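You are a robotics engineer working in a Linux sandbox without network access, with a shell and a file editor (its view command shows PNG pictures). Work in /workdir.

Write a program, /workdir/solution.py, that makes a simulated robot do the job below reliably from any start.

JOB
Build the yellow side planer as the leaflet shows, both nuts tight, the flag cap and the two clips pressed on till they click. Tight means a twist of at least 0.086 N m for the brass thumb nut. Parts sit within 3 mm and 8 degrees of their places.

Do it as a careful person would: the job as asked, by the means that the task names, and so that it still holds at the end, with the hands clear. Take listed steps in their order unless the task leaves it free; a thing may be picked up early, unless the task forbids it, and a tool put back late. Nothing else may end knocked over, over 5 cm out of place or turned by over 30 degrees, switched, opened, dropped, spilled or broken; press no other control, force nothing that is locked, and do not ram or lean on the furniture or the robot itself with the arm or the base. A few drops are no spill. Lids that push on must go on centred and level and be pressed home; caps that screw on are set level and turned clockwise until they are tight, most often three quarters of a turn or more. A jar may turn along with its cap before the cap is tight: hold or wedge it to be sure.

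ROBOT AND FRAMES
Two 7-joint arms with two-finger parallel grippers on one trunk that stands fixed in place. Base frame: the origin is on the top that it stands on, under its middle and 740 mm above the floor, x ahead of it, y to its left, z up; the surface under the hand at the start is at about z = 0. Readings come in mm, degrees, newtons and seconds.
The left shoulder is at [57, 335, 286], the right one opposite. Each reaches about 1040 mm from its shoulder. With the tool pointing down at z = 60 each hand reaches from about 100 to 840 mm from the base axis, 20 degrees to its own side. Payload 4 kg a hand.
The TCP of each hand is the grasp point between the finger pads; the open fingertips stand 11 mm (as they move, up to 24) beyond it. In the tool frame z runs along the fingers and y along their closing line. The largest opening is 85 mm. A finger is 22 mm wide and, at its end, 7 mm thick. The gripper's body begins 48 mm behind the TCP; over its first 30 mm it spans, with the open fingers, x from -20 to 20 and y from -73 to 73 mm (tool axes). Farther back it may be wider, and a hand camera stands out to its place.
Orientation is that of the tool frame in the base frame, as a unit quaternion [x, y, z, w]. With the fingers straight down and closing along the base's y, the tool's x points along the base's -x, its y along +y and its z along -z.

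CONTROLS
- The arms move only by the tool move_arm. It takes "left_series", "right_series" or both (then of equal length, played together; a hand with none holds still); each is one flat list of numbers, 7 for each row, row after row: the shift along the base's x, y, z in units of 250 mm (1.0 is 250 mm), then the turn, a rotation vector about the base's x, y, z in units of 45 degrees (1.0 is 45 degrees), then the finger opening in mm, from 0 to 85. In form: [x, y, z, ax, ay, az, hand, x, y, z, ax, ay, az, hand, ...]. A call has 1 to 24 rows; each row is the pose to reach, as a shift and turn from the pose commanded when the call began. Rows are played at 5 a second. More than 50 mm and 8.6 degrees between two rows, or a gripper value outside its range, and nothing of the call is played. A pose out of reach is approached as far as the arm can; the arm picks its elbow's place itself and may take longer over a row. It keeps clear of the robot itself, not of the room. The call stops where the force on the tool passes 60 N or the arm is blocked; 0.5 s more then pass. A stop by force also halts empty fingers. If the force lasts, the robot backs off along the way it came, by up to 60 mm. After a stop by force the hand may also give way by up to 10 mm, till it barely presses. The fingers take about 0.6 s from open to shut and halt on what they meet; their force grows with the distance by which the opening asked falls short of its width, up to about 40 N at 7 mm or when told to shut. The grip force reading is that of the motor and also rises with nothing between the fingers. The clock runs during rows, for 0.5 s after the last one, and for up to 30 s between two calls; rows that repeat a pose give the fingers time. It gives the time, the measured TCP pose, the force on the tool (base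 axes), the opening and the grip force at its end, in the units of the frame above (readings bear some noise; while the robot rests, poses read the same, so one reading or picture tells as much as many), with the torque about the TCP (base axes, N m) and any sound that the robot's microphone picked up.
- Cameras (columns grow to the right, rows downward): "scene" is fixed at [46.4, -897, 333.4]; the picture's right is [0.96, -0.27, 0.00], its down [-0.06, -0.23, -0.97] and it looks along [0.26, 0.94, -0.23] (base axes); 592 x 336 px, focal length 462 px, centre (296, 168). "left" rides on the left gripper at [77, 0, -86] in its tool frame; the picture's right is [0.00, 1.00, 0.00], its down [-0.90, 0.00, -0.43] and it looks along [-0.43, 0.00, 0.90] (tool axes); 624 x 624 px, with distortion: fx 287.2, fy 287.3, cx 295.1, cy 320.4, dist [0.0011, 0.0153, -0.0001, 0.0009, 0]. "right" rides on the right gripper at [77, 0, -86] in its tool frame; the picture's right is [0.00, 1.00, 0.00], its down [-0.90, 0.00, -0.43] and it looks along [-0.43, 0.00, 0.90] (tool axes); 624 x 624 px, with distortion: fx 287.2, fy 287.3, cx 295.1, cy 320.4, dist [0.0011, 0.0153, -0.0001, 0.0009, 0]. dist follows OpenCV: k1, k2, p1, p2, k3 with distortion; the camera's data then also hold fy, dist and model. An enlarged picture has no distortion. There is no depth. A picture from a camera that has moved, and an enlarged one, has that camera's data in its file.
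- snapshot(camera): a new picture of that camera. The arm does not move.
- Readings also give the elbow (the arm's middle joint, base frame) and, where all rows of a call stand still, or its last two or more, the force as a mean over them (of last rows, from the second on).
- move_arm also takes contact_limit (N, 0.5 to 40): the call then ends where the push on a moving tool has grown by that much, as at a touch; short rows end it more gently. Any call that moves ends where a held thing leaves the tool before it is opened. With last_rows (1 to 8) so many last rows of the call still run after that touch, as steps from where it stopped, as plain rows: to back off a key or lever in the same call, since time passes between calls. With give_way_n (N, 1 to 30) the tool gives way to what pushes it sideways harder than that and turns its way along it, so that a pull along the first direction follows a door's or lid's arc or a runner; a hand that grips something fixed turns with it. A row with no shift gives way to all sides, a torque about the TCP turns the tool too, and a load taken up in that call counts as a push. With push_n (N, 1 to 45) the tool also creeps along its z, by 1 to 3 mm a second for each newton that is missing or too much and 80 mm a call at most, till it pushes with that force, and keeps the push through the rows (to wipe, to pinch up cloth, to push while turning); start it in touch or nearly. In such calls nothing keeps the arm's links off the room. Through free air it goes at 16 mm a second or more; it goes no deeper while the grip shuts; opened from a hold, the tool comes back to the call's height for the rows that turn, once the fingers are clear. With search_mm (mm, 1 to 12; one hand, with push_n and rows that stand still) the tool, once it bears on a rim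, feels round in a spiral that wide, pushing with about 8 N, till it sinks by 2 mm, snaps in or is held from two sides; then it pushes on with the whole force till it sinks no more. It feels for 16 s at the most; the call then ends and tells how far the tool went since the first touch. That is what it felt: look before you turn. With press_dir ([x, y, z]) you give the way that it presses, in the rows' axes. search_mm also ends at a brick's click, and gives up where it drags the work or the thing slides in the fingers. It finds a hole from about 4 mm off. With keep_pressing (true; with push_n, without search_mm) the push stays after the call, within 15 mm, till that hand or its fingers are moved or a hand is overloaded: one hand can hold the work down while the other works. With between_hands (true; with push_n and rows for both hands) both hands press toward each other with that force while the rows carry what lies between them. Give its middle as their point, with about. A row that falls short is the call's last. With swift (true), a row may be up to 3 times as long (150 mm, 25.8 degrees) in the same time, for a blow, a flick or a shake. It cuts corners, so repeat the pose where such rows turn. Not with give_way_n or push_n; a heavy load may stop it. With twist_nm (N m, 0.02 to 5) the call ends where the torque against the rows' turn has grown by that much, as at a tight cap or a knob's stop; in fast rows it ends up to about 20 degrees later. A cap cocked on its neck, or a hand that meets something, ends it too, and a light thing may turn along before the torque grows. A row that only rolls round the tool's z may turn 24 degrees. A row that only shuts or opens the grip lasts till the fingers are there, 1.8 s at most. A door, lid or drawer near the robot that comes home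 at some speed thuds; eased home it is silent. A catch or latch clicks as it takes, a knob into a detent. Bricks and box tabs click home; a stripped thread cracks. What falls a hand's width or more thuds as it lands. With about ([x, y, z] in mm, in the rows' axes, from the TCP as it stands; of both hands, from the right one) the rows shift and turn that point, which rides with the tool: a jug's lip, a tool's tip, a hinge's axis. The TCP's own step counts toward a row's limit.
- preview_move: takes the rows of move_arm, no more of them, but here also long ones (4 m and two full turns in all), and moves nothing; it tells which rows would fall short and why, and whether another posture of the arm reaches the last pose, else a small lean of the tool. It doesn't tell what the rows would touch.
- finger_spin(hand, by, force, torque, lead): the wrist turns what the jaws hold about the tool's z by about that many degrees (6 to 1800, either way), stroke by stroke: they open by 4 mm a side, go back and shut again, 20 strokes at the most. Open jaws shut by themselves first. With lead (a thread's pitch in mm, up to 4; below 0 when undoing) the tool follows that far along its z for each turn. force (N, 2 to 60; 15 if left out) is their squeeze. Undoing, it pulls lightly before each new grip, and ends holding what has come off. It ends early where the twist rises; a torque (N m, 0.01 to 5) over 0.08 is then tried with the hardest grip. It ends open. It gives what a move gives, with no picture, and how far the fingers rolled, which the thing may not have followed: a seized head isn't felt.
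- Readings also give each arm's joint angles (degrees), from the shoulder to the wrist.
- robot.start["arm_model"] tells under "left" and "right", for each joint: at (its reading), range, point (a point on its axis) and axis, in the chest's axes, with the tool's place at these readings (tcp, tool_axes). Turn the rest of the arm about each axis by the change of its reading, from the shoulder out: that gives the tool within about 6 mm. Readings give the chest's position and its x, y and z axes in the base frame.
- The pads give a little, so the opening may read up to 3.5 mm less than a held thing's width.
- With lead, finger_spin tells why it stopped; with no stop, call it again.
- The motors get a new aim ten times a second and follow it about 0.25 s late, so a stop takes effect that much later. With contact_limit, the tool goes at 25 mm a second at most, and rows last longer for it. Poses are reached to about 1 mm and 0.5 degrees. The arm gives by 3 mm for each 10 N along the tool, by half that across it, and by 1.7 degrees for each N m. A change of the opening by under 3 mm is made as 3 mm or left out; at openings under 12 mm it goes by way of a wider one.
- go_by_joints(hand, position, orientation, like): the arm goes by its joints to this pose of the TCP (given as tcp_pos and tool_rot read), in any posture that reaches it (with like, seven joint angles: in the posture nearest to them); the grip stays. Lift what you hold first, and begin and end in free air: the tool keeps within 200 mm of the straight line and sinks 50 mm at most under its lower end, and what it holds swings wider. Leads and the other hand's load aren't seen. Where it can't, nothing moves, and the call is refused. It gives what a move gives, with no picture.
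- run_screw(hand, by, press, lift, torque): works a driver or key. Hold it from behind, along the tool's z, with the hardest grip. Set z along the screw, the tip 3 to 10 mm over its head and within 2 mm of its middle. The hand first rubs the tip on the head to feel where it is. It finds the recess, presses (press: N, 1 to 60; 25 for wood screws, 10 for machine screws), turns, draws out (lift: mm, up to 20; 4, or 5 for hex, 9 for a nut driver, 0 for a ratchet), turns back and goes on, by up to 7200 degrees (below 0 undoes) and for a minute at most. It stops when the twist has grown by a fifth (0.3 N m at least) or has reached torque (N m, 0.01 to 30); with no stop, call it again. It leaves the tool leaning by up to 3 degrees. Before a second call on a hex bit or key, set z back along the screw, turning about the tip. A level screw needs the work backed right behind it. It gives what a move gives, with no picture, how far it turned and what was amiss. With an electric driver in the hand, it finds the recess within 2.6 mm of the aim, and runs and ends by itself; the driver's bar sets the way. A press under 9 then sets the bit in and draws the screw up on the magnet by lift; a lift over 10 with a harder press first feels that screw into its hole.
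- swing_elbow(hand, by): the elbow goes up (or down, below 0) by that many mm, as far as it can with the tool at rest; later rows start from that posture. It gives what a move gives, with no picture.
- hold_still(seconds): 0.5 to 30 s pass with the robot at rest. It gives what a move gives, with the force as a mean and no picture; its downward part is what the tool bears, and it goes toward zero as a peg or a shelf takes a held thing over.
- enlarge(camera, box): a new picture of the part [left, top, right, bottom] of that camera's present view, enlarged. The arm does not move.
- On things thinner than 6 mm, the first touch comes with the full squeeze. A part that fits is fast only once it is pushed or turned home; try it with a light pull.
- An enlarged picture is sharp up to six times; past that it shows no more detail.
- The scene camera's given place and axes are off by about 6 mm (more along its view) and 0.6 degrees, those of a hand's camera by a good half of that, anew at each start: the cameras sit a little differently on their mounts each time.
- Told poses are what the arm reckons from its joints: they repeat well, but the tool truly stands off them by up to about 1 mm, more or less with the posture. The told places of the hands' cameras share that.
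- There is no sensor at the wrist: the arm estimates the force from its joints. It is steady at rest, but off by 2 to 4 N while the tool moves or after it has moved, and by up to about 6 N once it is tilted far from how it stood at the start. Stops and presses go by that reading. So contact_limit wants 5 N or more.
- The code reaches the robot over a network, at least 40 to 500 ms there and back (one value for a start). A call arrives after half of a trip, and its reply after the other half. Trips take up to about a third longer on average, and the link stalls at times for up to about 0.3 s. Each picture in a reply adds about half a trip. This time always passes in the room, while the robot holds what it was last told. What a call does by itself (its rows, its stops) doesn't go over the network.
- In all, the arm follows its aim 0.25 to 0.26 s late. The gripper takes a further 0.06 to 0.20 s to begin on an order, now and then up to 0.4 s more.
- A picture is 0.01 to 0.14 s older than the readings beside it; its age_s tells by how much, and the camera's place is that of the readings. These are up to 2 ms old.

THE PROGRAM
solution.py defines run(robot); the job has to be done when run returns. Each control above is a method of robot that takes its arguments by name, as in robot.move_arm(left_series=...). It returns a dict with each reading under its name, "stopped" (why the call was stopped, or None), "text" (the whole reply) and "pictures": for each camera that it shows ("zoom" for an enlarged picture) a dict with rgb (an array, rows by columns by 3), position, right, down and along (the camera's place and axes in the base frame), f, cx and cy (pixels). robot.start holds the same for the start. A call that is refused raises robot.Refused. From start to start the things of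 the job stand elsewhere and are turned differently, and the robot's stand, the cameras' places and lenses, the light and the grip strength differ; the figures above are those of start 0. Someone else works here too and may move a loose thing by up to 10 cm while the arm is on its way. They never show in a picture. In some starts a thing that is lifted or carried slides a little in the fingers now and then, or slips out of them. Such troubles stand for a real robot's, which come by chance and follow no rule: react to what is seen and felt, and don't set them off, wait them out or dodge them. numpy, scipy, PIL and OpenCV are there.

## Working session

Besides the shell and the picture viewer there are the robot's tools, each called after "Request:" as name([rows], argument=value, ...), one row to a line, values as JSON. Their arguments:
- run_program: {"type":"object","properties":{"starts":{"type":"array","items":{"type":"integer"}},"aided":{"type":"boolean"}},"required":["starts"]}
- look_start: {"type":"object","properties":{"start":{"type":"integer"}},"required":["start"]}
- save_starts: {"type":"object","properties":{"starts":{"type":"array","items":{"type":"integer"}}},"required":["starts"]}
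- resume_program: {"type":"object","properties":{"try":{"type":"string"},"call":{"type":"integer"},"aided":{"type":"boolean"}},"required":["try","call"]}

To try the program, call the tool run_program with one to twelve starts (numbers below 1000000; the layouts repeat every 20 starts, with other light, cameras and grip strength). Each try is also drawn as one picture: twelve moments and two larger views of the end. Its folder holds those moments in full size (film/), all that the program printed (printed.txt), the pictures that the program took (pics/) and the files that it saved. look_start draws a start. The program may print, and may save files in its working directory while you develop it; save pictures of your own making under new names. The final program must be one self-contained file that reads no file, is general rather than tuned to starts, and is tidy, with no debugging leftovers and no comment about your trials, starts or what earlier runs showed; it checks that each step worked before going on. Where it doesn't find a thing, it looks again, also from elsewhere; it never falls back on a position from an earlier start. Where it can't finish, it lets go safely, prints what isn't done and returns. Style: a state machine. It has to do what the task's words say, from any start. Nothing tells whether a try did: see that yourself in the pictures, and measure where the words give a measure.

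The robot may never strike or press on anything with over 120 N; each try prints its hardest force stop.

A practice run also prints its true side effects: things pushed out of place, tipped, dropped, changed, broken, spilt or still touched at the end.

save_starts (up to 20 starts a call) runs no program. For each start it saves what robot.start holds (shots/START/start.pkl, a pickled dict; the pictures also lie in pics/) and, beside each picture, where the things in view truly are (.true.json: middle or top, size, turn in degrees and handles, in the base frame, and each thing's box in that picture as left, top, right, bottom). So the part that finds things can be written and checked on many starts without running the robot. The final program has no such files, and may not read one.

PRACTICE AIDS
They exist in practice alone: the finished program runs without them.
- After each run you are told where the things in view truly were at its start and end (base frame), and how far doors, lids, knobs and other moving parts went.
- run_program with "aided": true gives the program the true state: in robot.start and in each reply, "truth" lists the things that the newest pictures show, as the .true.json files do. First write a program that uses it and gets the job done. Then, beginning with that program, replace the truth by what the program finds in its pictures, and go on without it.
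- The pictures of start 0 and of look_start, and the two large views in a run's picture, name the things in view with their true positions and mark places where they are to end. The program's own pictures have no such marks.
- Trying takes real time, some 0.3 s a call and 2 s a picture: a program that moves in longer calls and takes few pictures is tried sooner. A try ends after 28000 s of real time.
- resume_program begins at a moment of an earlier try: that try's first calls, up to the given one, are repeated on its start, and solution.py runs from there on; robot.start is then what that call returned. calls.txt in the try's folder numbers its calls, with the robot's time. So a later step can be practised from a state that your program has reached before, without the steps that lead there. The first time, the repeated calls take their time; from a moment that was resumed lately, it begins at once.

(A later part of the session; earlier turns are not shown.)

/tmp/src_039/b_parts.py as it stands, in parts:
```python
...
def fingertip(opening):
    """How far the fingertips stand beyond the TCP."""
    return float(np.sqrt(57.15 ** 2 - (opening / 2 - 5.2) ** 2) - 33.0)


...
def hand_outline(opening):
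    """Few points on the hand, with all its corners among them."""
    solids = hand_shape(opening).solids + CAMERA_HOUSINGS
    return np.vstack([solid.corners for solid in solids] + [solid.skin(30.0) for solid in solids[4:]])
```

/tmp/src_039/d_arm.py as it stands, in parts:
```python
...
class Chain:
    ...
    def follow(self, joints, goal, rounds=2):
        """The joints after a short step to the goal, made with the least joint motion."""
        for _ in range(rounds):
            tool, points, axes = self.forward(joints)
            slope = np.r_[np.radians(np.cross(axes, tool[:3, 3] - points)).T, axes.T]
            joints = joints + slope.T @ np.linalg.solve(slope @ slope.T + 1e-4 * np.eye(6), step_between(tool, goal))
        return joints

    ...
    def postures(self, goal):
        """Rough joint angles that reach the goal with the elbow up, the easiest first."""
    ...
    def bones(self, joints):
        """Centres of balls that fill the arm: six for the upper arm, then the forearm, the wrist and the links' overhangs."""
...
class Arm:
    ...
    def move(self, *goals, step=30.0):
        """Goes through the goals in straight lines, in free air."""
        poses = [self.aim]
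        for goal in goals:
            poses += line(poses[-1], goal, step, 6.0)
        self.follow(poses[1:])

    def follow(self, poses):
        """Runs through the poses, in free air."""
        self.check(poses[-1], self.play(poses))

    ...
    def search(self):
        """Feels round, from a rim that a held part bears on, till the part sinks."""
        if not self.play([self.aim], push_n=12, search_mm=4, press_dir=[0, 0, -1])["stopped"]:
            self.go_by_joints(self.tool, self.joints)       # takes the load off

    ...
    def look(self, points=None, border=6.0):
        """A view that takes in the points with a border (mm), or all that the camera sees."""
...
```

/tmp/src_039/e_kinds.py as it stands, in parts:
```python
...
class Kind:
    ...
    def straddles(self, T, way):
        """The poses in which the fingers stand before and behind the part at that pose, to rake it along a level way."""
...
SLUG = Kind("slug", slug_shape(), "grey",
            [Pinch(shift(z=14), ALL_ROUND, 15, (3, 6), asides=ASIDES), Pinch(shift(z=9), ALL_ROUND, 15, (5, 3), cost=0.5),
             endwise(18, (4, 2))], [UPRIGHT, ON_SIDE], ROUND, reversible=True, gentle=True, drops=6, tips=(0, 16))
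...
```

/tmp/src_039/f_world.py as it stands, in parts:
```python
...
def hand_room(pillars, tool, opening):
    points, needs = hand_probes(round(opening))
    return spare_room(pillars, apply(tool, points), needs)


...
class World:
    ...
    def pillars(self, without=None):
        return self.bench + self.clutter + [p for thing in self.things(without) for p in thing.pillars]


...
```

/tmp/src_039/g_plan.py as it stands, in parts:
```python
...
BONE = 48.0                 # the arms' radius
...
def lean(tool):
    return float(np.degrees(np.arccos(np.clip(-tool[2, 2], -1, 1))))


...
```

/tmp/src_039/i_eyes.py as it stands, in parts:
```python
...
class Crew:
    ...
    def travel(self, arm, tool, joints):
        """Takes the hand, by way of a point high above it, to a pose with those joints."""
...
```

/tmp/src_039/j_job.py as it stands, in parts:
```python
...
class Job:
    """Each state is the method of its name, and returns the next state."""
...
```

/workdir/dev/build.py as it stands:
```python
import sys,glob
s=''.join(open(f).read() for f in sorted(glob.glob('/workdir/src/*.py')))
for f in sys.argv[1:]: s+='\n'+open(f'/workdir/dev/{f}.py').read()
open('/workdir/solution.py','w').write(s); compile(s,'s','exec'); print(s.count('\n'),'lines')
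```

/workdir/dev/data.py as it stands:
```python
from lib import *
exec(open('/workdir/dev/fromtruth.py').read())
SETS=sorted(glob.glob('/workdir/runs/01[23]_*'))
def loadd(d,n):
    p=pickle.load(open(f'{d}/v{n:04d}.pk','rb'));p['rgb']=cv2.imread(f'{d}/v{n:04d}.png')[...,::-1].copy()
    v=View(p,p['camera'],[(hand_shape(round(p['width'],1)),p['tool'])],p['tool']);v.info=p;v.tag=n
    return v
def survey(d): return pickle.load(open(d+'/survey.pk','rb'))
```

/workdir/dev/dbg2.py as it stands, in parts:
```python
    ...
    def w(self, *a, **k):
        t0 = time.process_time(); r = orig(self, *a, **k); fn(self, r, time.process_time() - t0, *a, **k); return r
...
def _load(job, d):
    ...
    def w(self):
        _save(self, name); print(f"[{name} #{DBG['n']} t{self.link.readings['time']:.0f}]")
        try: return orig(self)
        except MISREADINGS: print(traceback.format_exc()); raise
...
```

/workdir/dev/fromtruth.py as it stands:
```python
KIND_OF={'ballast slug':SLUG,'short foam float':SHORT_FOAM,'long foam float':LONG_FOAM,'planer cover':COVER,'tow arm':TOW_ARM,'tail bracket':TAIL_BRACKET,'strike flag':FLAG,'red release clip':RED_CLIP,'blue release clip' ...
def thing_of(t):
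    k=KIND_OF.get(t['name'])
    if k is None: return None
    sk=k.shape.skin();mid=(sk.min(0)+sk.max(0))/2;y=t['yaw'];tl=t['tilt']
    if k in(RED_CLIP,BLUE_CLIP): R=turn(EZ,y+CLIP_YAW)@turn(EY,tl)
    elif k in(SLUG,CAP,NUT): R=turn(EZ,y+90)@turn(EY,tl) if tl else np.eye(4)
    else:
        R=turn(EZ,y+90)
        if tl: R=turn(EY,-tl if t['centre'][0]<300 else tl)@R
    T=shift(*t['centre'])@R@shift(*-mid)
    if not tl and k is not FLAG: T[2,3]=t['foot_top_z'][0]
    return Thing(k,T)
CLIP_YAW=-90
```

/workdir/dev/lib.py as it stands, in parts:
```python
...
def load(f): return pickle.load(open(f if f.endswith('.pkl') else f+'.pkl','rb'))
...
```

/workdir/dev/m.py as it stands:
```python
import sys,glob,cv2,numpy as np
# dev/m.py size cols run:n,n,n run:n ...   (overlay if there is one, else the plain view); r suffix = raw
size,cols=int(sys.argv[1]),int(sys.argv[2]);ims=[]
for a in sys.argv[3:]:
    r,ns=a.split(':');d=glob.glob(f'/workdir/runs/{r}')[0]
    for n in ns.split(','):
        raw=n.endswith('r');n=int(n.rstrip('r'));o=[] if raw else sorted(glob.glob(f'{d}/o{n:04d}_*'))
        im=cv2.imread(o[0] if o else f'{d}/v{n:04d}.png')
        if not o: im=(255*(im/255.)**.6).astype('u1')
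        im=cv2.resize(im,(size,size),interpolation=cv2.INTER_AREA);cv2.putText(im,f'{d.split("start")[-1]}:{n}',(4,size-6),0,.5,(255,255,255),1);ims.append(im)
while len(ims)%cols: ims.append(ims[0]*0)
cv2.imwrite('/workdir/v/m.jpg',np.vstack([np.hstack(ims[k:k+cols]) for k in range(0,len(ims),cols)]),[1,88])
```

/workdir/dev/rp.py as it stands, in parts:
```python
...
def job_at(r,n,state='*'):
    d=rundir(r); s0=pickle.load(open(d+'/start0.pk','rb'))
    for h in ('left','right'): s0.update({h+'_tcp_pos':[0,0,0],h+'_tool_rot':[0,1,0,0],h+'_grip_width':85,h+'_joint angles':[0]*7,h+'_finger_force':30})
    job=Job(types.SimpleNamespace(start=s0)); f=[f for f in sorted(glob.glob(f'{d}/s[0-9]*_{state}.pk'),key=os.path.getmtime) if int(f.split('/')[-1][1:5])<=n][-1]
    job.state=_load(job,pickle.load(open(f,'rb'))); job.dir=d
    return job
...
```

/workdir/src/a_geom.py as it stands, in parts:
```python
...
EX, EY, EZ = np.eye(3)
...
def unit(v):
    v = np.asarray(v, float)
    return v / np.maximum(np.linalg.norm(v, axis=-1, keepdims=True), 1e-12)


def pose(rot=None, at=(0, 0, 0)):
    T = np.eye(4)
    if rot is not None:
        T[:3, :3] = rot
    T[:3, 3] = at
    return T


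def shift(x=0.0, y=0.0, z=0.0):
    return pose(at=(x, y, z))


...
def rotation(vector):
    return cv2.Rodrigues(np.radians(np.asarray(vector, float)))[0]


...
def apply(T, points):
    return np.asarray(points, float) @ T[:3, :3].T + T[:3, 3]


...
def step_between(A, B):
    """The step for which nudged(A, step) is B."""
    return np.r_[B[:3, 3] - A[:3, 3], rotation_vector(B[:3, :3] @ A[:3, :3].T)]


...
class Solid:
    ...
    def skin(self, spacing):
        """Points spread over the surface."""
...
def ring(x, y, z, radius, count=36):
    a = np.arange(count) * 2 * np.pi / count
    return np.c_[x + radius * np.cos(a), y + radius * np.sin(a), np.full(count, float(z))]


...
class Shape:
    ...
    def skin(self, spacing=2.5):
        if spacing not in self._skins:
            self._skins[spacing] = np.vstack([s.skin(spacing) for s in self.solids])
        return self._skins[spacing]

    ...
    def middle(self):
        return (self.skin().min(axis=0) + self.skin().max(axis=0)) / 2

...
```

View /workdir/v/m.jpg

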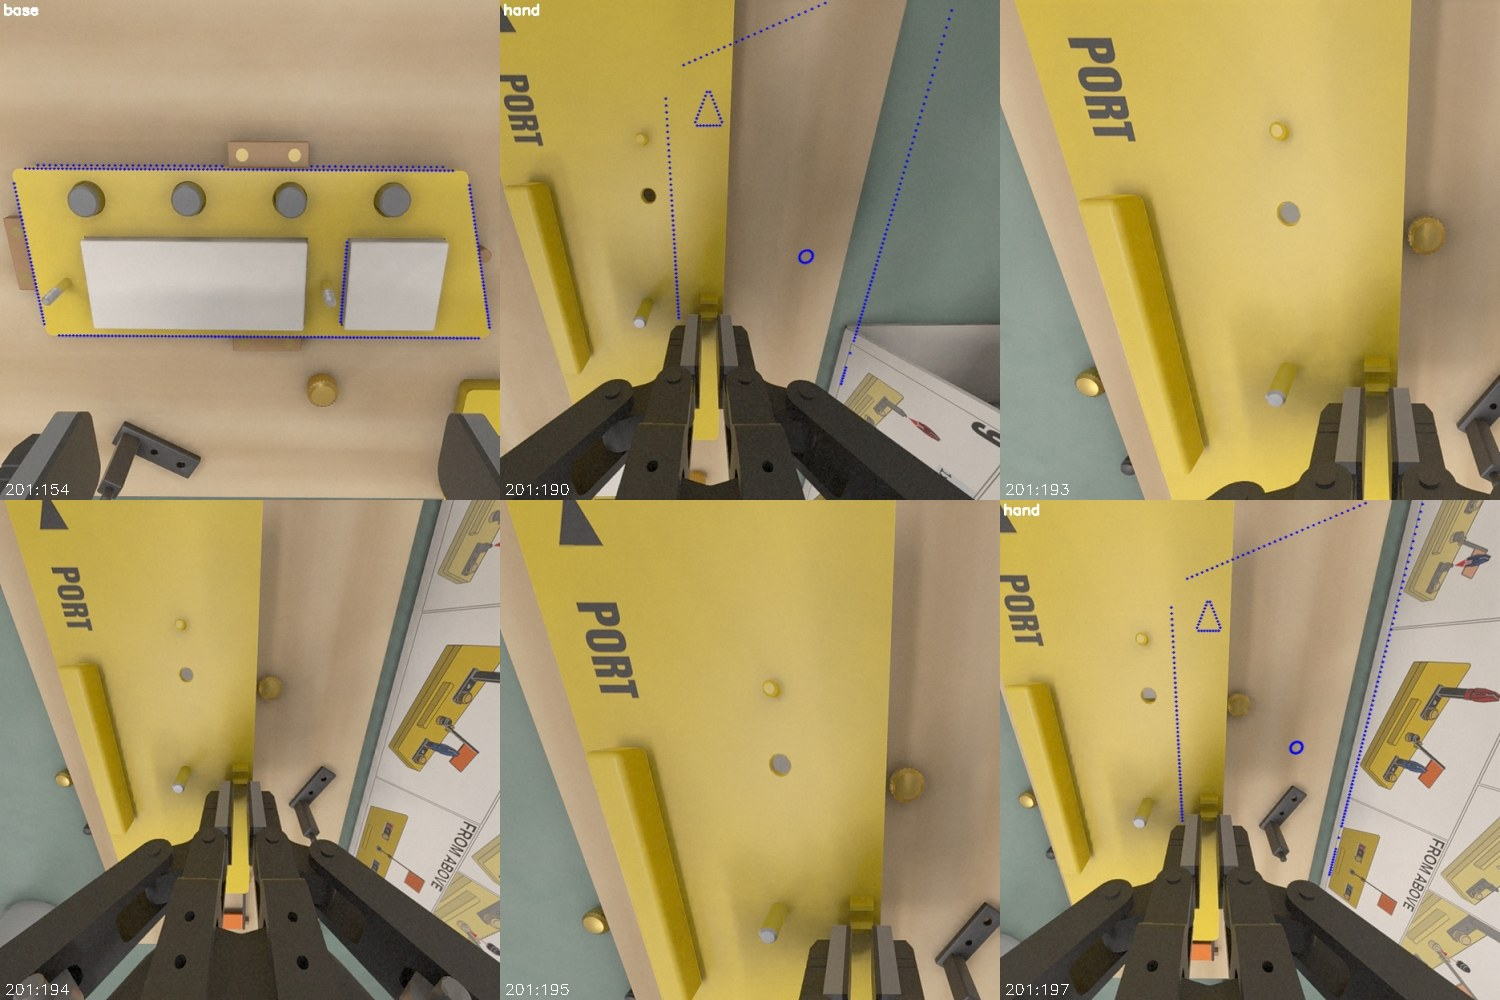

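```bash
cd /workdir && cat > dev/t_hand.py <<'E'
import glob,re,collections,sys
import numpy as np
S=collections.defaultdict(list); low=[]
for f in sorted(glob.glob('/workdir/runs/0[34]*/log.txt')):
    if int(f.split('/')[-2][:3])<33: continue
    L=open(f).read().split('\n'); kind=None; state=None; prev=None
    for i,l in enumerate(L):
        m=re.match(r'== ([a-z ]+)\[',l)
        if m: kind=m.group(1).strip()
        m=re.match(r'\[([A-Z_]+) ',l)
        if m: prev,state=state,m.group(1); first=True
        m=re.search(r'inhand#(\d+) d(\[.*?\]) s([\d.]+) n(\d+) w([\d.]+)',l)
        if m:
            s=float(m.group(3)); tag='first' if state=='CARRY' and prev=='GRASP' else 'later'
            S[kind,tag].append(s)
            if s<0.66 and 'start201' not in f:
                nxt=next((x for x in L[i+1:] if re.match(r'[A-Z_]+: |== ',x) or 'lower#' in x),'')
                low.append((f.split('/')[-2],kind,tag,state,m.group(1),s,m.group(4),m.group(5),nxt.strip()[:60]))
for k in sorted(S): a=np.array(S[k]); print(k,len(a),np.round(np.percentile(a,[0,2,10,50]),2))
for l in low: print(*l)
E
python3 dev/t_hand.py | cut -c1-170
```

```text
('blue clip', 'first') 80 [0.39 0.83 0.9  0.95]
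('blue clip', 'later') 150 [0.85 0.9  0.92 0.94]
('cover', 'first') 51 [0.35 0.88 0.94 0.97]
('cover', 'later') 134 [0.46 0.48 0.95 0.97]
('flag', 'first') 46 [0.87 0.92 0.94 0.97]
('flag', 'later') 100 [0.89 0.92 0.95 0.97]
('flag cap', 'first') 51 [0.84 0.88 0.94 0.96]
('flag cap', 'later') 103 [0.84 0.9  0.94 0.96]
('long foam', 'first') 47 [0.8  0.83 0.85 0.88]
('long foam', 'later') 97 [0.84 0.87 0.89 0.95]
('red clip', 'first') 81 [0.49 0.78 0.92 0.95]
('red clip', 'later') 153 [0.51 0.9  0.93 0.95]
('short foam', 'first') 49 [0.8  0.8  0.81 0.84]
('short foam', 'later') 135 [0.77 0.8  0.82 0.89]
('slug', 'first') 214 [0.29 0.81 0.88 0.91]
('slug', 'later') 402 [0.57 0.85 0.89 0.92]
('tail brack', 'first') 47 [0.93 0.95 0.95 0.97]
('tail brack', 'later') 106 [0.85 0.88 0.93 0.97]
('thumb nut', 'first') 103 [0.85 0.93 0.94 0.95]
('thumb nut', 'later') 190 [0.86 0.91 0.93 0.95]
('tow arm', 'first') 47 [0.86 0.88 0.94 0.97]
('tow arm', 'later') 97 [0.91 0.94 0.95 0.97]
033_start126 red clip first CARRY 403 0.49 236 44.0 == red clip[434.8 195.2  26. ] up[0. 1. 0.] l c4.1 lean 30/6
033_start126 red clip later SET_ASIDE 406 0.51 236 44.0 == red clip[434.8 195.2  26. ] up[0. 1. 0.] l c4.1 lean 30/6
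033_start136 red clip first CARRY 626 0.63 235 43.5 == red clip[385.3 100.   25.9] up[-1.  0.  0.] l c3.6 lean 3
033_start136 red clip later SET_ASIDE 629 0.56 238 43.5 == red clip[385.3 100.   25.9] up[-1.  0.  0.] l c3.6 lean 3
034_start132 blue clip first CARRY 909 0.39 226 43.6 CARRY: the right arm was stopped: stopped in row 1 (right ha
038_start157 slug first CARRY 136 0.59 172 14.7 SET_ASIDE: the right arm was stopped: stopped in row 2 (righ
038_start157 slug later SET_ASIDE 139 0.57 172 14.5 SET_ASIDE: the right arm was stopped: stopped in row 2 (righ
038_start157 slug first CARRY 238 0.29 85 12.4 CARRY: the right arm was stopped: stopped in row 1 (right ha
039_start197 slug first CARRY 166 0.65 165 15.1 == slug[ 399.3 -145.1   27. ] up[0. 0. 1.] r c0.1 lean 0/0 w
039_start197 slug later SET_ASIDE 169 0.62 164 15.1 == slug[ 399.3 -145.1   27. ] up[0. 0. 1.] r c0.1 lean 0/0 w
```

```bash
cd /workdir && sed -n 182,266p runs/040_start202/log.txt | grep -v "UNSURE\|go_by_" | cut -c1-170; grep -n "id#.*slug\[ *[67][0-9]\." runs/040_start202/log.txt | head -8 | cut -c1-120; cat dev/t_choose.py
```

```text
== slug[120.9 240.5   9. ] up[0. 0. 1.] r c2.4 lean 20/20 w15/27 g0.0   19s
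[APPROACH #157 t418]
  #158 t438 move_a3 r  p[250.2 -83.7 217.5] F[-1.   1.  -0.3] M[-0.18, -0.23, 0.02] w23.7 g0.1  
  #160 t443 move_a6 r  p[124.5 233.9  89.9] F[-0.8  1.1  0.5] M[-0.13, -0.19, 0.01] w27.6 g0.1  
   confirm#161 slug[122. 241.   9.] up[-0. -0.  1.] s0.75 f0.63 v1.00 w1.53 d[ 1.   0.5 -0.  -0.1  0.  -1. ]
[GRASP #161 t443]
  #162 t444 move_a1 r  p[125.7 234.2  80. ] F[-2.1 -0.8  0.6] M[0.05, -0.37, -0.23] w27.6 g0.0  
  #163 t446 move_a9 r {'contact_limit': 10.0} p[125.5 234.2  35.5] F[-1.3  0.2  0.5] M[-0.13, -0.21, -0.13] w27.6 g0.2  
   feel#163 free d[-0.  -0.5 -0.1  0.1 -0.1  0.1] F[-1.3  0.2  0.5]
  #164 t447 move_a1 r  p[125.5 234.2  35.4] F[-1.2  0.3  0.5] M[-0.13, -0.23, -0.12] w14.8 g45.7  
  #165 t449 move_a4 r  p[125.3 234.4  60.5] F[-2.1 -0.3 -1.7] M[0.08, -0.32, 0.03] w14.8 g45.6  
[CARRY #165 t449]
   inhand#166 d[ 0.3  0.1  0.4  0.1  0.4 -0. ] s0.86 n127 w14.8 0.1s
  #167 t450 move_a21 r  p[171.5 187.5  83.5] F[-1.4  0.9  1.8] M[-0.24, -0.28, -0.01] w0.0 g36.9  stopped in row 5 (right hand): the held thing left the tool; the command
CARRY: the right arm was stopped: stopped in row 5 (right hand): the held thing left the tool; the commanded pose is now the measured one
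[RECOVER #167 t450]
  #168 t452 move_a1 r  p[171.3 187.7  83.5] F[-1.2  1.   1.3] M[-0.26, -0.19, -0.11] w22.9 g0.0  
[SURVEY #168 t452]
  #169 t453 move_a4 r  p[171.1 187.3 217. ] F[-1.7  1.4 -0.8] M[-0.32, -0.31, -0.03] w22.9 g0.1  
  #172 t470 move_a2 l  p[284.9 151.  396. ] F[-0.1  2.1 -1.5] M[-0.32, 0.18, -0.17] w85.3 g0.1  
   base#173 d[-1.6  0.5  1.1 -0.1 -0.1 -0.1] s0.95/0.95 n624
   id#175 cover[403.8 153.3  33.3] up[0. 0. 1.] s0.90 f0.99 v1.00 w2.06 0.6s
  #182 t494 move_a2 r  p[ 285.3 -280.1  395.9] F[-0.1  0.1  0.3] M[0.0, -0.03, 0.06] w85.3 g0.0  
   id#184 thumb nut[ 111.5 -254.6    6.3] up[ 0. -0.  1.] s0.70 f0.63 v1.00 w1.61 0.4s
   id#186 tow arm[ 445.3 -280.3   47.3] up[0. 0. 1.] s0.90 f0.86 v1.00 w1.93 2.1s
   id#188 flag cap[ 178.6 -239.    24. ] up[-0.  0.  1.] s0.71 f0.73 v1.00 w1.65 1.6s
   id#202 flag cap[ 179.4 -238.4   24. ] up[-0.  0.  1.] s0.95 f0.69 v1.00 w1.90 1.8s
   id#229 thumb nut[ 113.1 -253.9    6.3] up[0. 0. 1.] s0.79 f0.81 v1.00 w1.94 0.4s
   id#233 slug[ 72.8 274.8   7.4] up[-1. -0. -0.] s0.52 f0.74 v0.74 w1.28 1.1s
   surveyed; missing {} clutter 1
[CHOOSE #238 t654]
== NO PLAN slug 29s
== RAKE None 31s
== NO PLAN slug 30s
CHOOSE: the slug lies where no hand can take it
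210:   id#179 slug[ 71.6 274.6   7.4] up[-1.  0. -0.] s0.53 f0.82 v0.71 w1.23 UNSURE 1.2s
256:   id#233 slug[ 72.8 274.8   7.4] up[-1. -0. -0.] s0.52 f0.74 v0.74 w1.28 1.1s
275:   id#246 slug[ 71.8 274.4   7.4] up[-1.  0. -0.] s0.51 f0.81 v0.72 w1.18 UNSURE 1.2s
325:   id#304 slug[ 72.3 274.6   7.4] up[-1.  0. -0.] s0.49 f0.77 v0.72 w1.26 UNSURE 1.3s
343:   id#316 slug[ 71.8 274.    7.4] up[-1. -0.  0.] s0.52 f0.79 v0.72 w1.46 1.1s
366:   id#345 slug[ 69.5 274.2   7.4] up[-1. -0.  0.] s0.80 f0.64 v0.74 w1.52 1.3s
371:   id#352 slug[ 73.2 274.1   7.4] up[-1. -0.  0.] s0.75 f0.71 v0.76 w1.48 1.2s
390:   id#365 slug[ 71.3 274.5   7.4] up[-1.  0.  0.] s0.50 f0.85 v0.71 w1.24 UNSURE 1.1s
# replay Job.choose at run:n, and follow the chain
from rp import *
np.set_printoptions(precision=1,suppress=True)
for r,n in [a.split(':') for a in sys.argv[1:]]:
  job=job_at(r,int(n),'CHOOSE'); print(r,n)
  for hop in range(4):
    t0=time.time()
    try: st=job.choose()
    except Setback as e: print('  SETBACK',e,f'{time.time()-t0:.0f}s'); break
    p=job.plan; T=p.thing.pose@p.grip.taking
    print('  ',p.thing.kind.name,p.thing.middle,p.arm.name,'slack',job.planner.slack,f'c{p.cost:.1f} lean {lean(T):.0f} w{p.grip.width:.0f}/{p.opening:.0f} g{p.grip.cost:.1f} sound {p.grip.sound} rakes {p.grip.rakes} to',Thing(p.thing.kind,p.goal.pose).middle,'leeway',round(job.planner.leeway(p.arm,p.joints),1),f'{time.time()-t0:.0f}s',flush=True)
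    if p.goal.step: break
    job.rakes[job.world.todo[0]]+=p.grip.rakes
    job.world.loose[job.world.loose.index(p.thing)]=Thing(p.thing.kind,p.goal.landing)
```

```bash
cd /workdir && python3 dev/m.py 500 3 040_start202:174r,179,233,316,345,352
```

```text
(no output)
```

View /workdir/v/m.jpg

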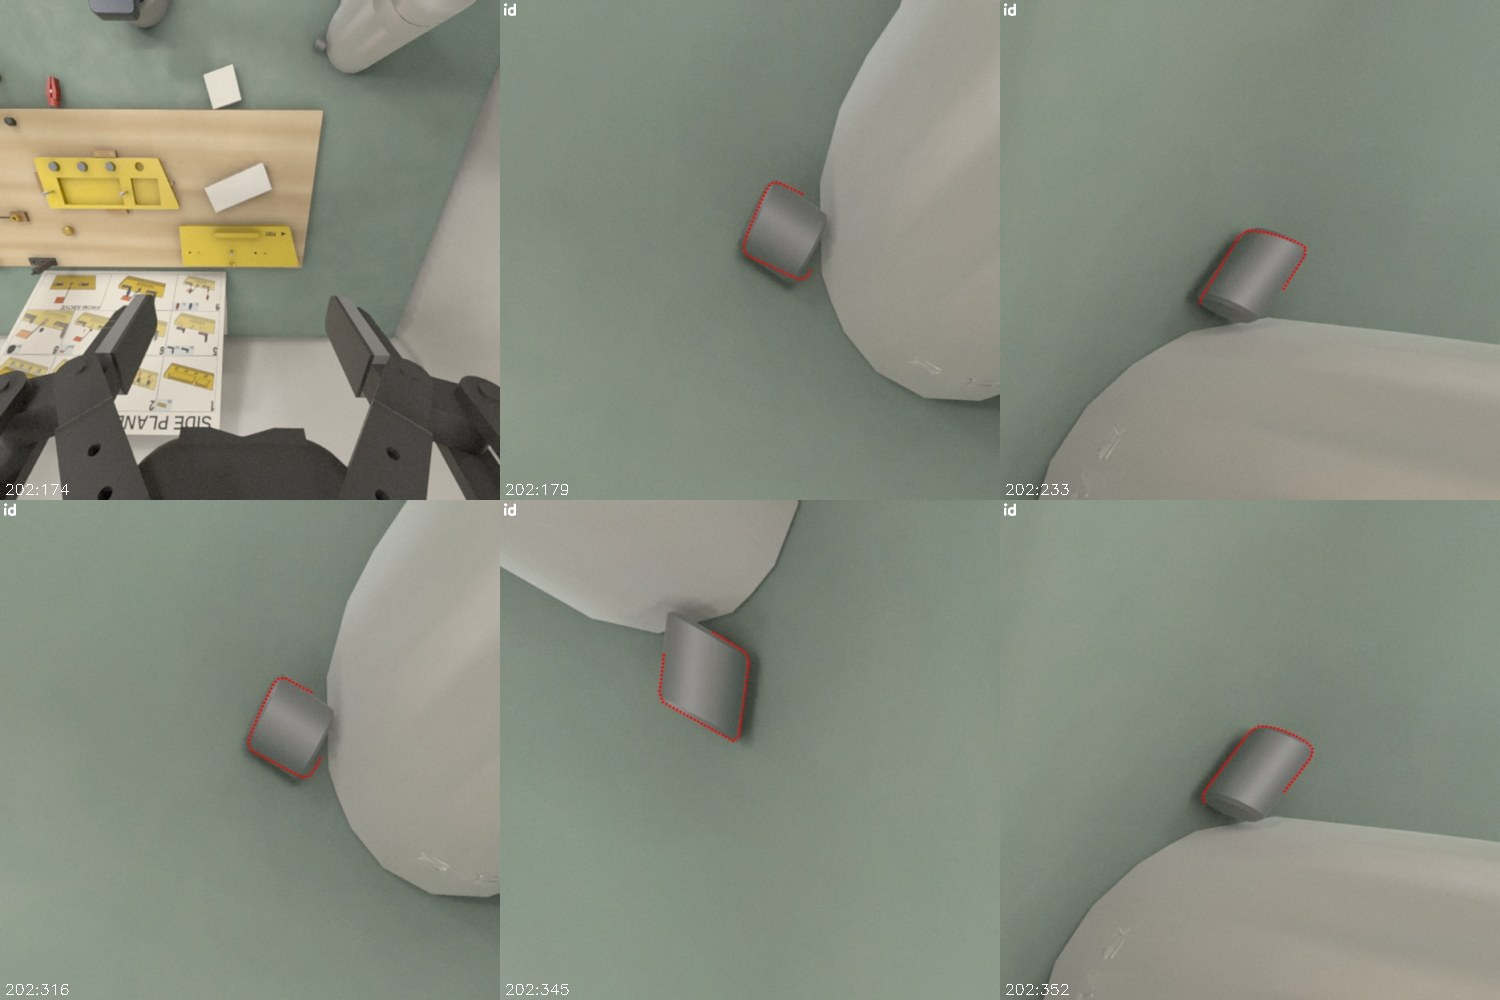

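```bash
cd /workdir && cat dev/ed.py && cat > dev/t_col.py <<'E'
from rp import *
import data
np.set_printoptions(precision=1,suppress=True)
job=job_at('040_start202',238,'CHOOSE')
w=job.world; th=[t for t in w.loose if t.kind is SLUG][0]
print(th.pose.round(2), [a.chain.shoulder for a in job.arms])
sh=job.arms[0].chain.shoulder
print('r',np.linalg.norm(th.middle[:2]-sh[:2]), 'min r',np.linalg.norm(th.skin[:,:2]-sh[:2],axis=1).min())
P=job.planners[0]
res=[]
for name,grips in [('grip',list(SLUG.grips(th.pose,True))),('rake',[g for way in ring(0,0,0,1,24) for g in SLUG.straddles(th.pose,way)])]:
  for g in grips:
    T=th.pose@g.taking
    pts=apply(T,hand_outline(round(g.width+8)))
    r=np.linalg.norm(pts[:,:2]-sh[:2],axis=1).min()
    if r<51 or hand_room(w.pillars(without=th),T,g.width+8)<-0.5: continue
    for arm in job.arms:
        ps=arm.chain.postures(T)
        best=None
        for s,j in ps:
            j=arm.chain.follow(j,T,4); b=arm.chain.bones(j); balls=P.balls[arm]
            lee=(cdist(b[3:],balls[:,:3])-balls[:,3]).min()-BONE-10
            if best is None or lee>best[0]: best=(lee,s)
        if best: res.append((r,name,arm.name,round(lean(T)),round(g.cost,1),np.round(best,1),T[:3,2].round(2)))
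res.sort(key=lambda x:-x[0])
print(len(res))
for x in [x for x in res if x[5][0]>-5][:25]: print(*x)
E
python3 dev/t_col.py; grep -n "COLUMN\|column" -r dev/*.py | head
```

```text
def sub(f,a,b):
    f='/workdir/'+f;s=open(f).read(); assert s.count(a)==1,(f,a,s.count(a)); open(f,'w').write(s.replace(a,b))
def between(f,a,b,new):
    """replace from the start of a up to (not including) b"""
    f='/workdir/'+f;s=open(f).read(); assert s.count(a)==1,(f,a,s.count(a)); i=s.index(a);j=s.index(b,i+len(a)) if b else len(s); open(f,'w').write(s[:i]+new+s[j:])
[[ -0.   -0.9   0.3  70. ]
 [ -0.    0.3   0.9 266.2]
 [ -1.   -0.   -0.    7.3]
 [  0.    0.    0.    1. ]] [array([ 59.9, 330.2, 285.6]), array([  59.9, -329.8,  285.6])]
r 56.896462092736236 min r 45.752226821908934
0
```

```bash
cd /workdir && cat dev/exp14.py | cut -c1-200; sed -n 236,242p runs/040_start202/calls.txt | cut -c1-200; ls runs/040_start202/s02[23]*; grep -n "preview" dev/*.py | head -5 | cut -c1-200
```

```text
_run13 = run
RESUMES = {1544: '033_start132/s0587_CHOOSE', 1613: '033_start132/s0608_CHOOSE'}
def run(robot):
    global RESUME
    t = robot.start['time']
    if t > 1: RESUME = '/workdir/runs/' + RESUMES[min(RESUMES, key=lambda k: abs(k - t))] + '.pk'
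    _run13(robot)
236 654.0 s go_by_joints
237 654.1 s enlarge
238 654.3 s enlarge
239 690.6 s go_by_joints
240 698.5 s go_by_joints
241 698.5 s enlarge
242 698.7 s enlarge
runs/040_start202/s0238_CHOOSE.pk
runs/040_start202/s0238_RECOVER.pk
runs/040_start202/s0238_SURVEY.pk
dev/exp12.py:19:                txt = robot.preview_move(right_series=np.ravel(rows).tolist())['text']
dev/exp7.py:14:                r=robot.preview_move(**{arm.name+'_series':rows});print(arm.name,z,yaw,'PREVIEW',r['text'][:420].replace('\n',' | '))
```

```bash
cd /workdir && cat > dev/exp15.py <<'E'
def run(robot):
    job = Job(robot); _load(job, pickle.load(open('/workdir/runs/040_start202/s0238_CHOOSE.pk', 'rb')))
    np.set_printoptions(precision=1, suppress=True)
    left, arm = job.arms
    sh = left.chain.shoulder * (1, 1, 0)
    P = job.planners[0]
    for az, tilt in ((-60, 65), (-45, 55)):
        out = rotation(EZ * az) @ EX
        z = -out * np.sin(np.radians(tilt)) - EZ * np.cos(np.radians(tilt))
        y = unit(np.cross(z, EZ)); x = np.cross(y, z)
        if x[2] < 0: x, y = -x, -y
        def at(r, h): return pose(np.c_[x, y, z], sh + out * r + EZ * h) @ shift(z=-fingertip(25))
        T = at(110, 70)
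        js = next(P.postures(arm, T, job.world.pillars()), None)
        print('az', az, 'tilt', tilt, js)
        if js is None: continue
        job.crew.travel(arm, T, js); arm.opening = 25; arm.move(T, T)
        rs = np.arange(80, 32, -2.0)
        rows = [np.r_[step_between(arm.aim, at(r, 45)) / (250, 250, 250, 45, 45, 45), 25] for r in rs]
        print(rs, robot.preview_move(right_series=np.ravel(rows).tolist())['text'][:900])
        rows = [np.r_[step_between(arm.aim, at(r, 12)) / (250, 250, 250, 45, 45, 45), 25] for r in rs]
        print(robot.preview_move(right_series=np.ravel(rows).tolist())['text'][:900])
        cv2.imwrite(f'col{az}.png', arm.look().picture['rgb'][..., ::-1])
E
python3 dev/build.py debug dbg2 exp15; grep -n "^def \|^import\|^RESUME" dev/dbg2.py | head -30
```

```text
2732 lines
3:def _wrap(cls, name, fn):
10:def _look4(self, *a, **k):
13:def _td(t): return f"{t.kind.name[:10]}{t.middle} up{t.pose[2,:3]}"
14:def _sd(s): return f"{_td(s.thing)} s{s.support:.2f} f{s.fill:.2f} v{s.seen:.2f} w{s.worth:.2f}{'' if s.sure else ' UNSURE'}"
15:def _ov(items, name):
18:def _identify(self, r, dt, arm, outline, *a, **k):
23:def _pair(self, r, dt, guesses): print(f"   single {_sd(_recs[-1])} -> pair {dt:.1f}s"); _recs.append(r)
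25:def _confirm(self, r, dt, arm, thing):
29:def _inhand(self, r, dt, arm, kind, held):
33:def fit_shape(shape, expected, view, *a, **k):
35:def _base(self, r, dt, *a, **k):
39:def _atseat(self, r, dt, arm, kind, seat, *a, **k):
45:def _chosen(self, p, dt, things, step, barred):
54:def _save(job, state):
62:def _load(job, d):
72:def _stated(name):
81:RESUME = None; PATIENCE = 10
82:def run(robot):
```

Request:
resume_program(try="040_start202", call=238)

```text
start 202: the program crashed; ended at 654 s after 0 calls; force stops 0; side effects: none; picture: runs/041_start202/film.png
truly, at the start (base frame, mm): ballast slug middle [316.0, 235.0, 27.0], turned 55.0 degrees; ballast slug middle [135.0, 206.0, 9.0], turned -176.0 degrees; ballast slug middle [121.0, 242.0, 9.0], turned 23.0 degrees; ballast slug middle [117.0, 209.0, 9.0], turned 3.0 degrees; short foam float middle [129.0, 122.0, 9.0], turned -163.0 degrees; long foam float middle [286.0, 148.0, 27.0], turned 113.0 degrees; planer cover middle [405.0, 155.0, 33.0], turned -90.0 degrees; tow arm middle [446.0, -279.0, 48.0], turned -91.0 degrees; tail bracket middle [450.0, -396.0, 34.0], turned -37.0 degrees; strike flag middle [327.0, -344.0, 31.0], turned -180.0 degrees; red release clip middle [134.0, -161.0, 7.0], turned -106.0 degrees; blue release clip middle [176.0, -424.0, 25.0], turned -132.0 degrees; brass thumb nut middle [374.0, -200.0, 25.0], turned 14.0 degrees; brass thumb nut middle [112.0, -255.0, 7.0], turned 137.0 degrees; flag cap middle [179.0, -239.0, 24.0], turned 109.0 degrees; planer leaflet middle [575.0, -90.0, 133.0], turned -90.0 degrees
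truly, at the end (base frame, mm): ballast slug middle [249.0, -180.0, 31.0], turned 51.0 degrees; ballast slug middle [249.0, -129.0, 31.0], turned -177.0 degrees; ballast slug middle [71.0, 274.0, 7.0], turned 154.0 degrees; ballast slug middle [249.0, -79.0, 31.0], turned 1.0 degrees; short foam float middle [129.0, 122.0, 9.0], turned -163.0 degrees; long foam float middle [286.0, 148.0, 27.0], turned 113.0 degrees; planer cover middle [405.0, 155.0, 33.0], turned -90.0 degrees; tow arm middle [446.0, -279.0, 48.0], turned -91.0 degrees; tail bracket middle [450.0, -396.0, 34.0], turned -37.0 degrees; strike flag middle [327.0, -344.0, 31.0], turned -180.0 degrees; red release clip middle [134.0, -161.0, 7.0], turned -106.0 degrees; blue release clip middle [176.0, -424.0, 25.0], turned -132.0 degrees; brass thumb nut middle [374.0, -200.0, 25.0], turned 14.0 degrees; brass thumb nut middle [112.0, -255.0, 7.0], turned 137.0 degrees; flag cap middle [179.0, -239.0, 24.0], turned 109.0 degrees; blue fishing t-shirt middle [355.0, -609.0, 35.0], its own corners (two of the hem, then the upper outer ends) [[360.0, -528.0, 2.0], [378.0, -604.0, 1.0], [257.0, -625.0, 1.0], [428.0, -548.0, 3.0]], the middle of its top edge [303.0, -701.0, 2.0], 17% lying open
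Traceback (most recent call last):
  File "solution.py", line 2711, in run
    job = Job(robot); _load(job, pickle.load(open('/workdir/runs/040_start202/s0238_CHOOSE.pk', 'rb')))
  File "solution.py", line 2182, in __init__
    self.arms = [Arm(self.link, name) for name in ("left", "right")]
                 ~~~^^^^^^^^^^^^^^^^^
  File "solution.py", line 740, in __init__
    self.lens = start["pictures"][name]
                ~~~~~~~~~~~~~~~~~^^^^^^
KeyError: 'left'
```

```bash
cd /workdir && sed -n 54,110p dev/dbg2.py | cut -c1-220
```

```text
def _save(job, state):
    w, p = job.world, job.plan
    th = lambda t: (_KS.index(t.kind), t.pose)
    d = dict(state=state, arms=[(a.mount, a.wood, a.offset, a.aim, a.opening) for a in job.arms], board=w.board, hull=w.hull and w.hull.pose,
             seats={STEPS.index(s): T for s, T in w.seats.items()}, loose=[th(t) for t in w.loose], clutter=[p_.corners for p_ in w.clutter],
             held=job.held, seat=job.seat, calibrated=job.calibrated, n=DBG['n'], inspected=[(s and STEPS.index(s), n) for s, n in job.inspections.items()],
             plan=p and (job.arms.index(p.arm), th(p.thing), w.loose.index(p.thing) if p.thing in w.loose else None, (p.grip.tool, p.grip.taking, p.grip.width), (p.goal.pose, p.goal.step and STEPS.index(p.goal.step), p.g
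    pickle.dump(d, open(f"s{DBG['n']:04d}_{state}.pk", 'wb'))
def _load(job, d):
    w = job.world; th = lambda e: Thing(_KS[e[0]], e[1])
    for a, e in zip(job.arms, d['arms']): a.mount, a.wood, a.offset, a.aim, a.opening = e
    w.seats = {STEPS[k]: T for k, T in d['seats'].items()}; w.set_board(d['board']); w.set_hull(d['hull'])
    w.loose = [th(e) for e in d['loose']]; w.clutter = [Pillar(c) for c in d['clutter']]
    job.held, job.seat, job.calibrated = d['held'], d['seat'], d['calibrated']; DBG['n'] = d['n']; job.inspections.update({s if s is None else STEPS[s]: n for s, n in d['inspected']})
    if d['plan']:
        a, t, k, g, go, o, j = d['plan']
        job.plan = Plan(job.arms[a], th(t) if k is None else w.loose[k], Grip(*g), Goal(go[0], None if go[1] is None else STEPS[go[1]], 0, go[2] if len(go) > 2 else None), o, j, 0)
    return State[d['state']]
def _stated(name):
    orig = getattr(Job, name.lower())
    def w(self):
        _save(self, name); print(f"[{name} #{DBG['n']} t{self.link.readings['time']:.0f}]")
        try: return orig(self)
        except MISREADINGS: print(traceback.format_exc()); raise
    setattr(Job, name.lower(), w)
for _s in State:
    if _s is not State.END: _stated(_s.name)
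RESUME = None; PATIENCE = 10
def run(robot):
    import builtins, sys, io
    log = open('log.txt', 'w'); real = sys.stdout; sys.stdout = log
    t0 = time.time()
    try:
        if RESUME:
            s0 = pickle.load(open(RESUME.rsplit('/', 1)[0] + '/start0.pk', 'rb'))
            robot.start.update(s0)
            job = Job(robot); job.run(_load(job, pickle.load(open(RESUME, 'rb'))))
        else:
            pickle.dump({k: robot.start[k] for k in ('arm_model', 'pictures', 'chest position')}, open('start0.pk', 'wb'))
            Job(robot).run()
    except Exception:
        traceback.print_exc(file=log)
    finally:
        sys.stdout = real; log.close()
    import re
    L = open('log.txt').read().split('\n')
    for l in L:
        if re.match(r'[A-Z_]+: |Not done|The planer|\w*Error|== NO|== RAKE', l): print(l[:160])
    print(f"calls {DBG['n']} pics {DBG['pic']} real {time.time() - t0:.0f}s cpu {time.process_time():.0f}s")
```

```bash
cd /workdir && python3 - <<'E'
s=open('dev/exp15.py').read()
s=s.replace("    job = Job(robot);","    robot.start.update(pickle.load(open('/workdir/runs/040_start202/start0.pk', 'rb')))\n    job = Job(robot);")
open('dev/exp15.py','w').write(s)
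E
python3 dev/build.py debug dbg2 exp15
```

```text
2733 lines
```

Request:
resume_program(try="040_start202", call=238)

```text
start 202: the program ran to its end; ended at 677 s after 13 calls; force stops 0; side effects: none; picture: runs/042_start202/film.png
truly, at the start (base frame, mm): ballast slug middle [316.0, 235.0, 27.0], turned 55.0 degrees; ballast slug middle [135.0, 206.0, 9.0], turned -176.0 degrees; ballast slug middle [121.0, 242.0, 9.0], turned 23.0 degrees; ballast slug middle [117.0, 209.0, 9.0], turned 3.0 degrees; short foam float middle [129.0, 122.0, 9.0], turned -163.0 degrees; long foam float middle [286.0, 148.0, 27.0], turned 113.0 degrees; planer cover middle [405.0, 155.0, 33.0], turned -90.0 degrees; tow arm middle [446.0, -279.0, 48.0], turned -91.0 degrees; tail bracket middle [450.0, -396.0, 34.0], turned -37.0 degrees; strike flag middle [327.0, -344.0, 31.0], turned -180.0 degrees; red release clip middle [134.0, -161.0, 7.0], turned -106.0 degrees; blue release clip middle [176.0, -424.0, 25.0], turned -132.0 degrees; brass thumb nut middle [374.0, -200.0, 25.0], turned 14.0 degrees; brass thumb nut middle [112.0, -255.0, 7.0], turned 137.0 degrees; flag cap middle [179.0, -239.0, 24.0], turned 109.0 degrees; planer leaflet middle [575.0, -90.0, 133.0], turned -90.0 degrees
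truly, at the end (base frame, mm): ballast slug middle [249.0, -180.0, 31.0], turned 51.0 degrees; ballast slug middle [249.0, -129.0, 31.0], turned -177.0 degrees; ballast slug middle [71.0, 274.0, 7.0], turned 154.0 degrees; ballast slug middle [249.0, -79.0, 31.0], turned 1.0 degrees; short foam float middle [129.0, 122.0, 9.0], turned -163.0 degrees; long foam float middle [286.0, 148.0, 27.0], turned 113.0 degrees; planer cover middle [405.0, 155.0, 33.0], turned -90.0 degrees; tow arm middle [446.0, -279.0, 48.0], turned -91.0 degrees; tail bracket middle [450.0, -396.0, 34.0], turned -37.0 degrees; strike flag middle [327.0, -344.0, 31.0], turned -180.0 degrees; red release clip middle [134.0, -161.0, 7.0], turned -106.0 degrees; blue release clip middle [176.0, -424.0, 25.0], turned -132.0 degrees; brass thumb nut middle [374.0, -200.0, 25.0], turned 14.0 degrees; brass thumb nut middle [112.0, -255.0, 7.0], turned 137.0 degrees; flag cap middle [179.0, -239.0, 24.0], turned 109.0 degrees; planer hull middle [280.0, -89.0, 39.0], turned -90.0 degrees
az -60 tilt 65 [ 55.7  55.4   0.1 120.9  66.  -63.5  -3.8]
  #239 t663 go_by_ r  p[125.6 216.4 216.9] F[-1.4 -2.2  0.6] M[0.15, -0.53, -0.2] w85.3 g0.1 dq[-2.1 -0.1 -2.9 -0.1  0.4  1.6  0.1] 
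  #240 t664 move_a6 r  p[125.7 216.4  81.7] F[-1.6 -1.2  1.3] M[-0.21, -0.47, -0.17] w24.7 g0.0  
[80. 78. 76. 74. 72. 70. 68. 66. 64. 62. 60. 58. 56. 54. 52. 50. 48. 46. 44. 42. 40. 38. 36. 34.] right hand would fall short: row 13, 14, 15, 16, 17, 18, 19, 20, 21, 22, 23, 24 (row 13: the arm would meet the robot's body; short by 3.0 mm and 0.0 degrees; no clear posture reaches the last pose from here)
right hand would fall short: row 22, 23, 24 (row 22: the arm would meet the robot's body; short by 3.0 mm and 0.0 degrees; no clear posture reaches the last pose from here)
az -45 tilt 55 [ 33.5  59.1 -34.7 100.2 -56.   31.  134. ]
  #242 t666 move_a4 r  p[125.6 215.5 217.5] F[-3.1 -1.5  1. ] M[0.11, -0.53, -0.49] w24.7 g0.1  
  #244 t670 go_by_ r  p[353.2 215.9 129.6] F[-1.5 -0.5  1.1] M[-0.11, -0.07, -0.19] w24.7 g0.0 dq[ 0.3 -0.3  0.4  0.1  4.4 -0.  -4.7] 
  #245 t675 go_by_ r  p[151.5 238.7 216.8] F[-1.8 -1.2  0.8] M[0.08, -0.47, -0.19] w24.7 g0.0 dq[-1.5  0.5 -2.6 -0.1  2.2 -1.3 -2. ] 
  #246 t676 move_a6 r  p[151.5 239.1  85.5] F[-1.8 -0.3  1.8] M[-0.22, -0.65, 0.0] w24.7 g0.0  
[80. 78. 76. 74. 72. 70. 68. 66. 64. 62. 60. 58. 56. 54. 52. 50. 48. 46. 44. 42. 40. 38. 36. 34.] right hand would fall short: row 12, 13, 14, 15, 16, 17, 18, 19, 20, 21, 22, 23, 24 (row 12: the arm would meet the robot's body; short by 4.0 mm and 0.0 degrees; no clear posture reaches the last pose from here)
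right hand would fall short: row 19, 20, 21, 22, 23, 24 (row 19: the arm would meet the robot's body; short by 4.0 mm and 0.0 degrees; no clear posture reaches the last pose from here)
```

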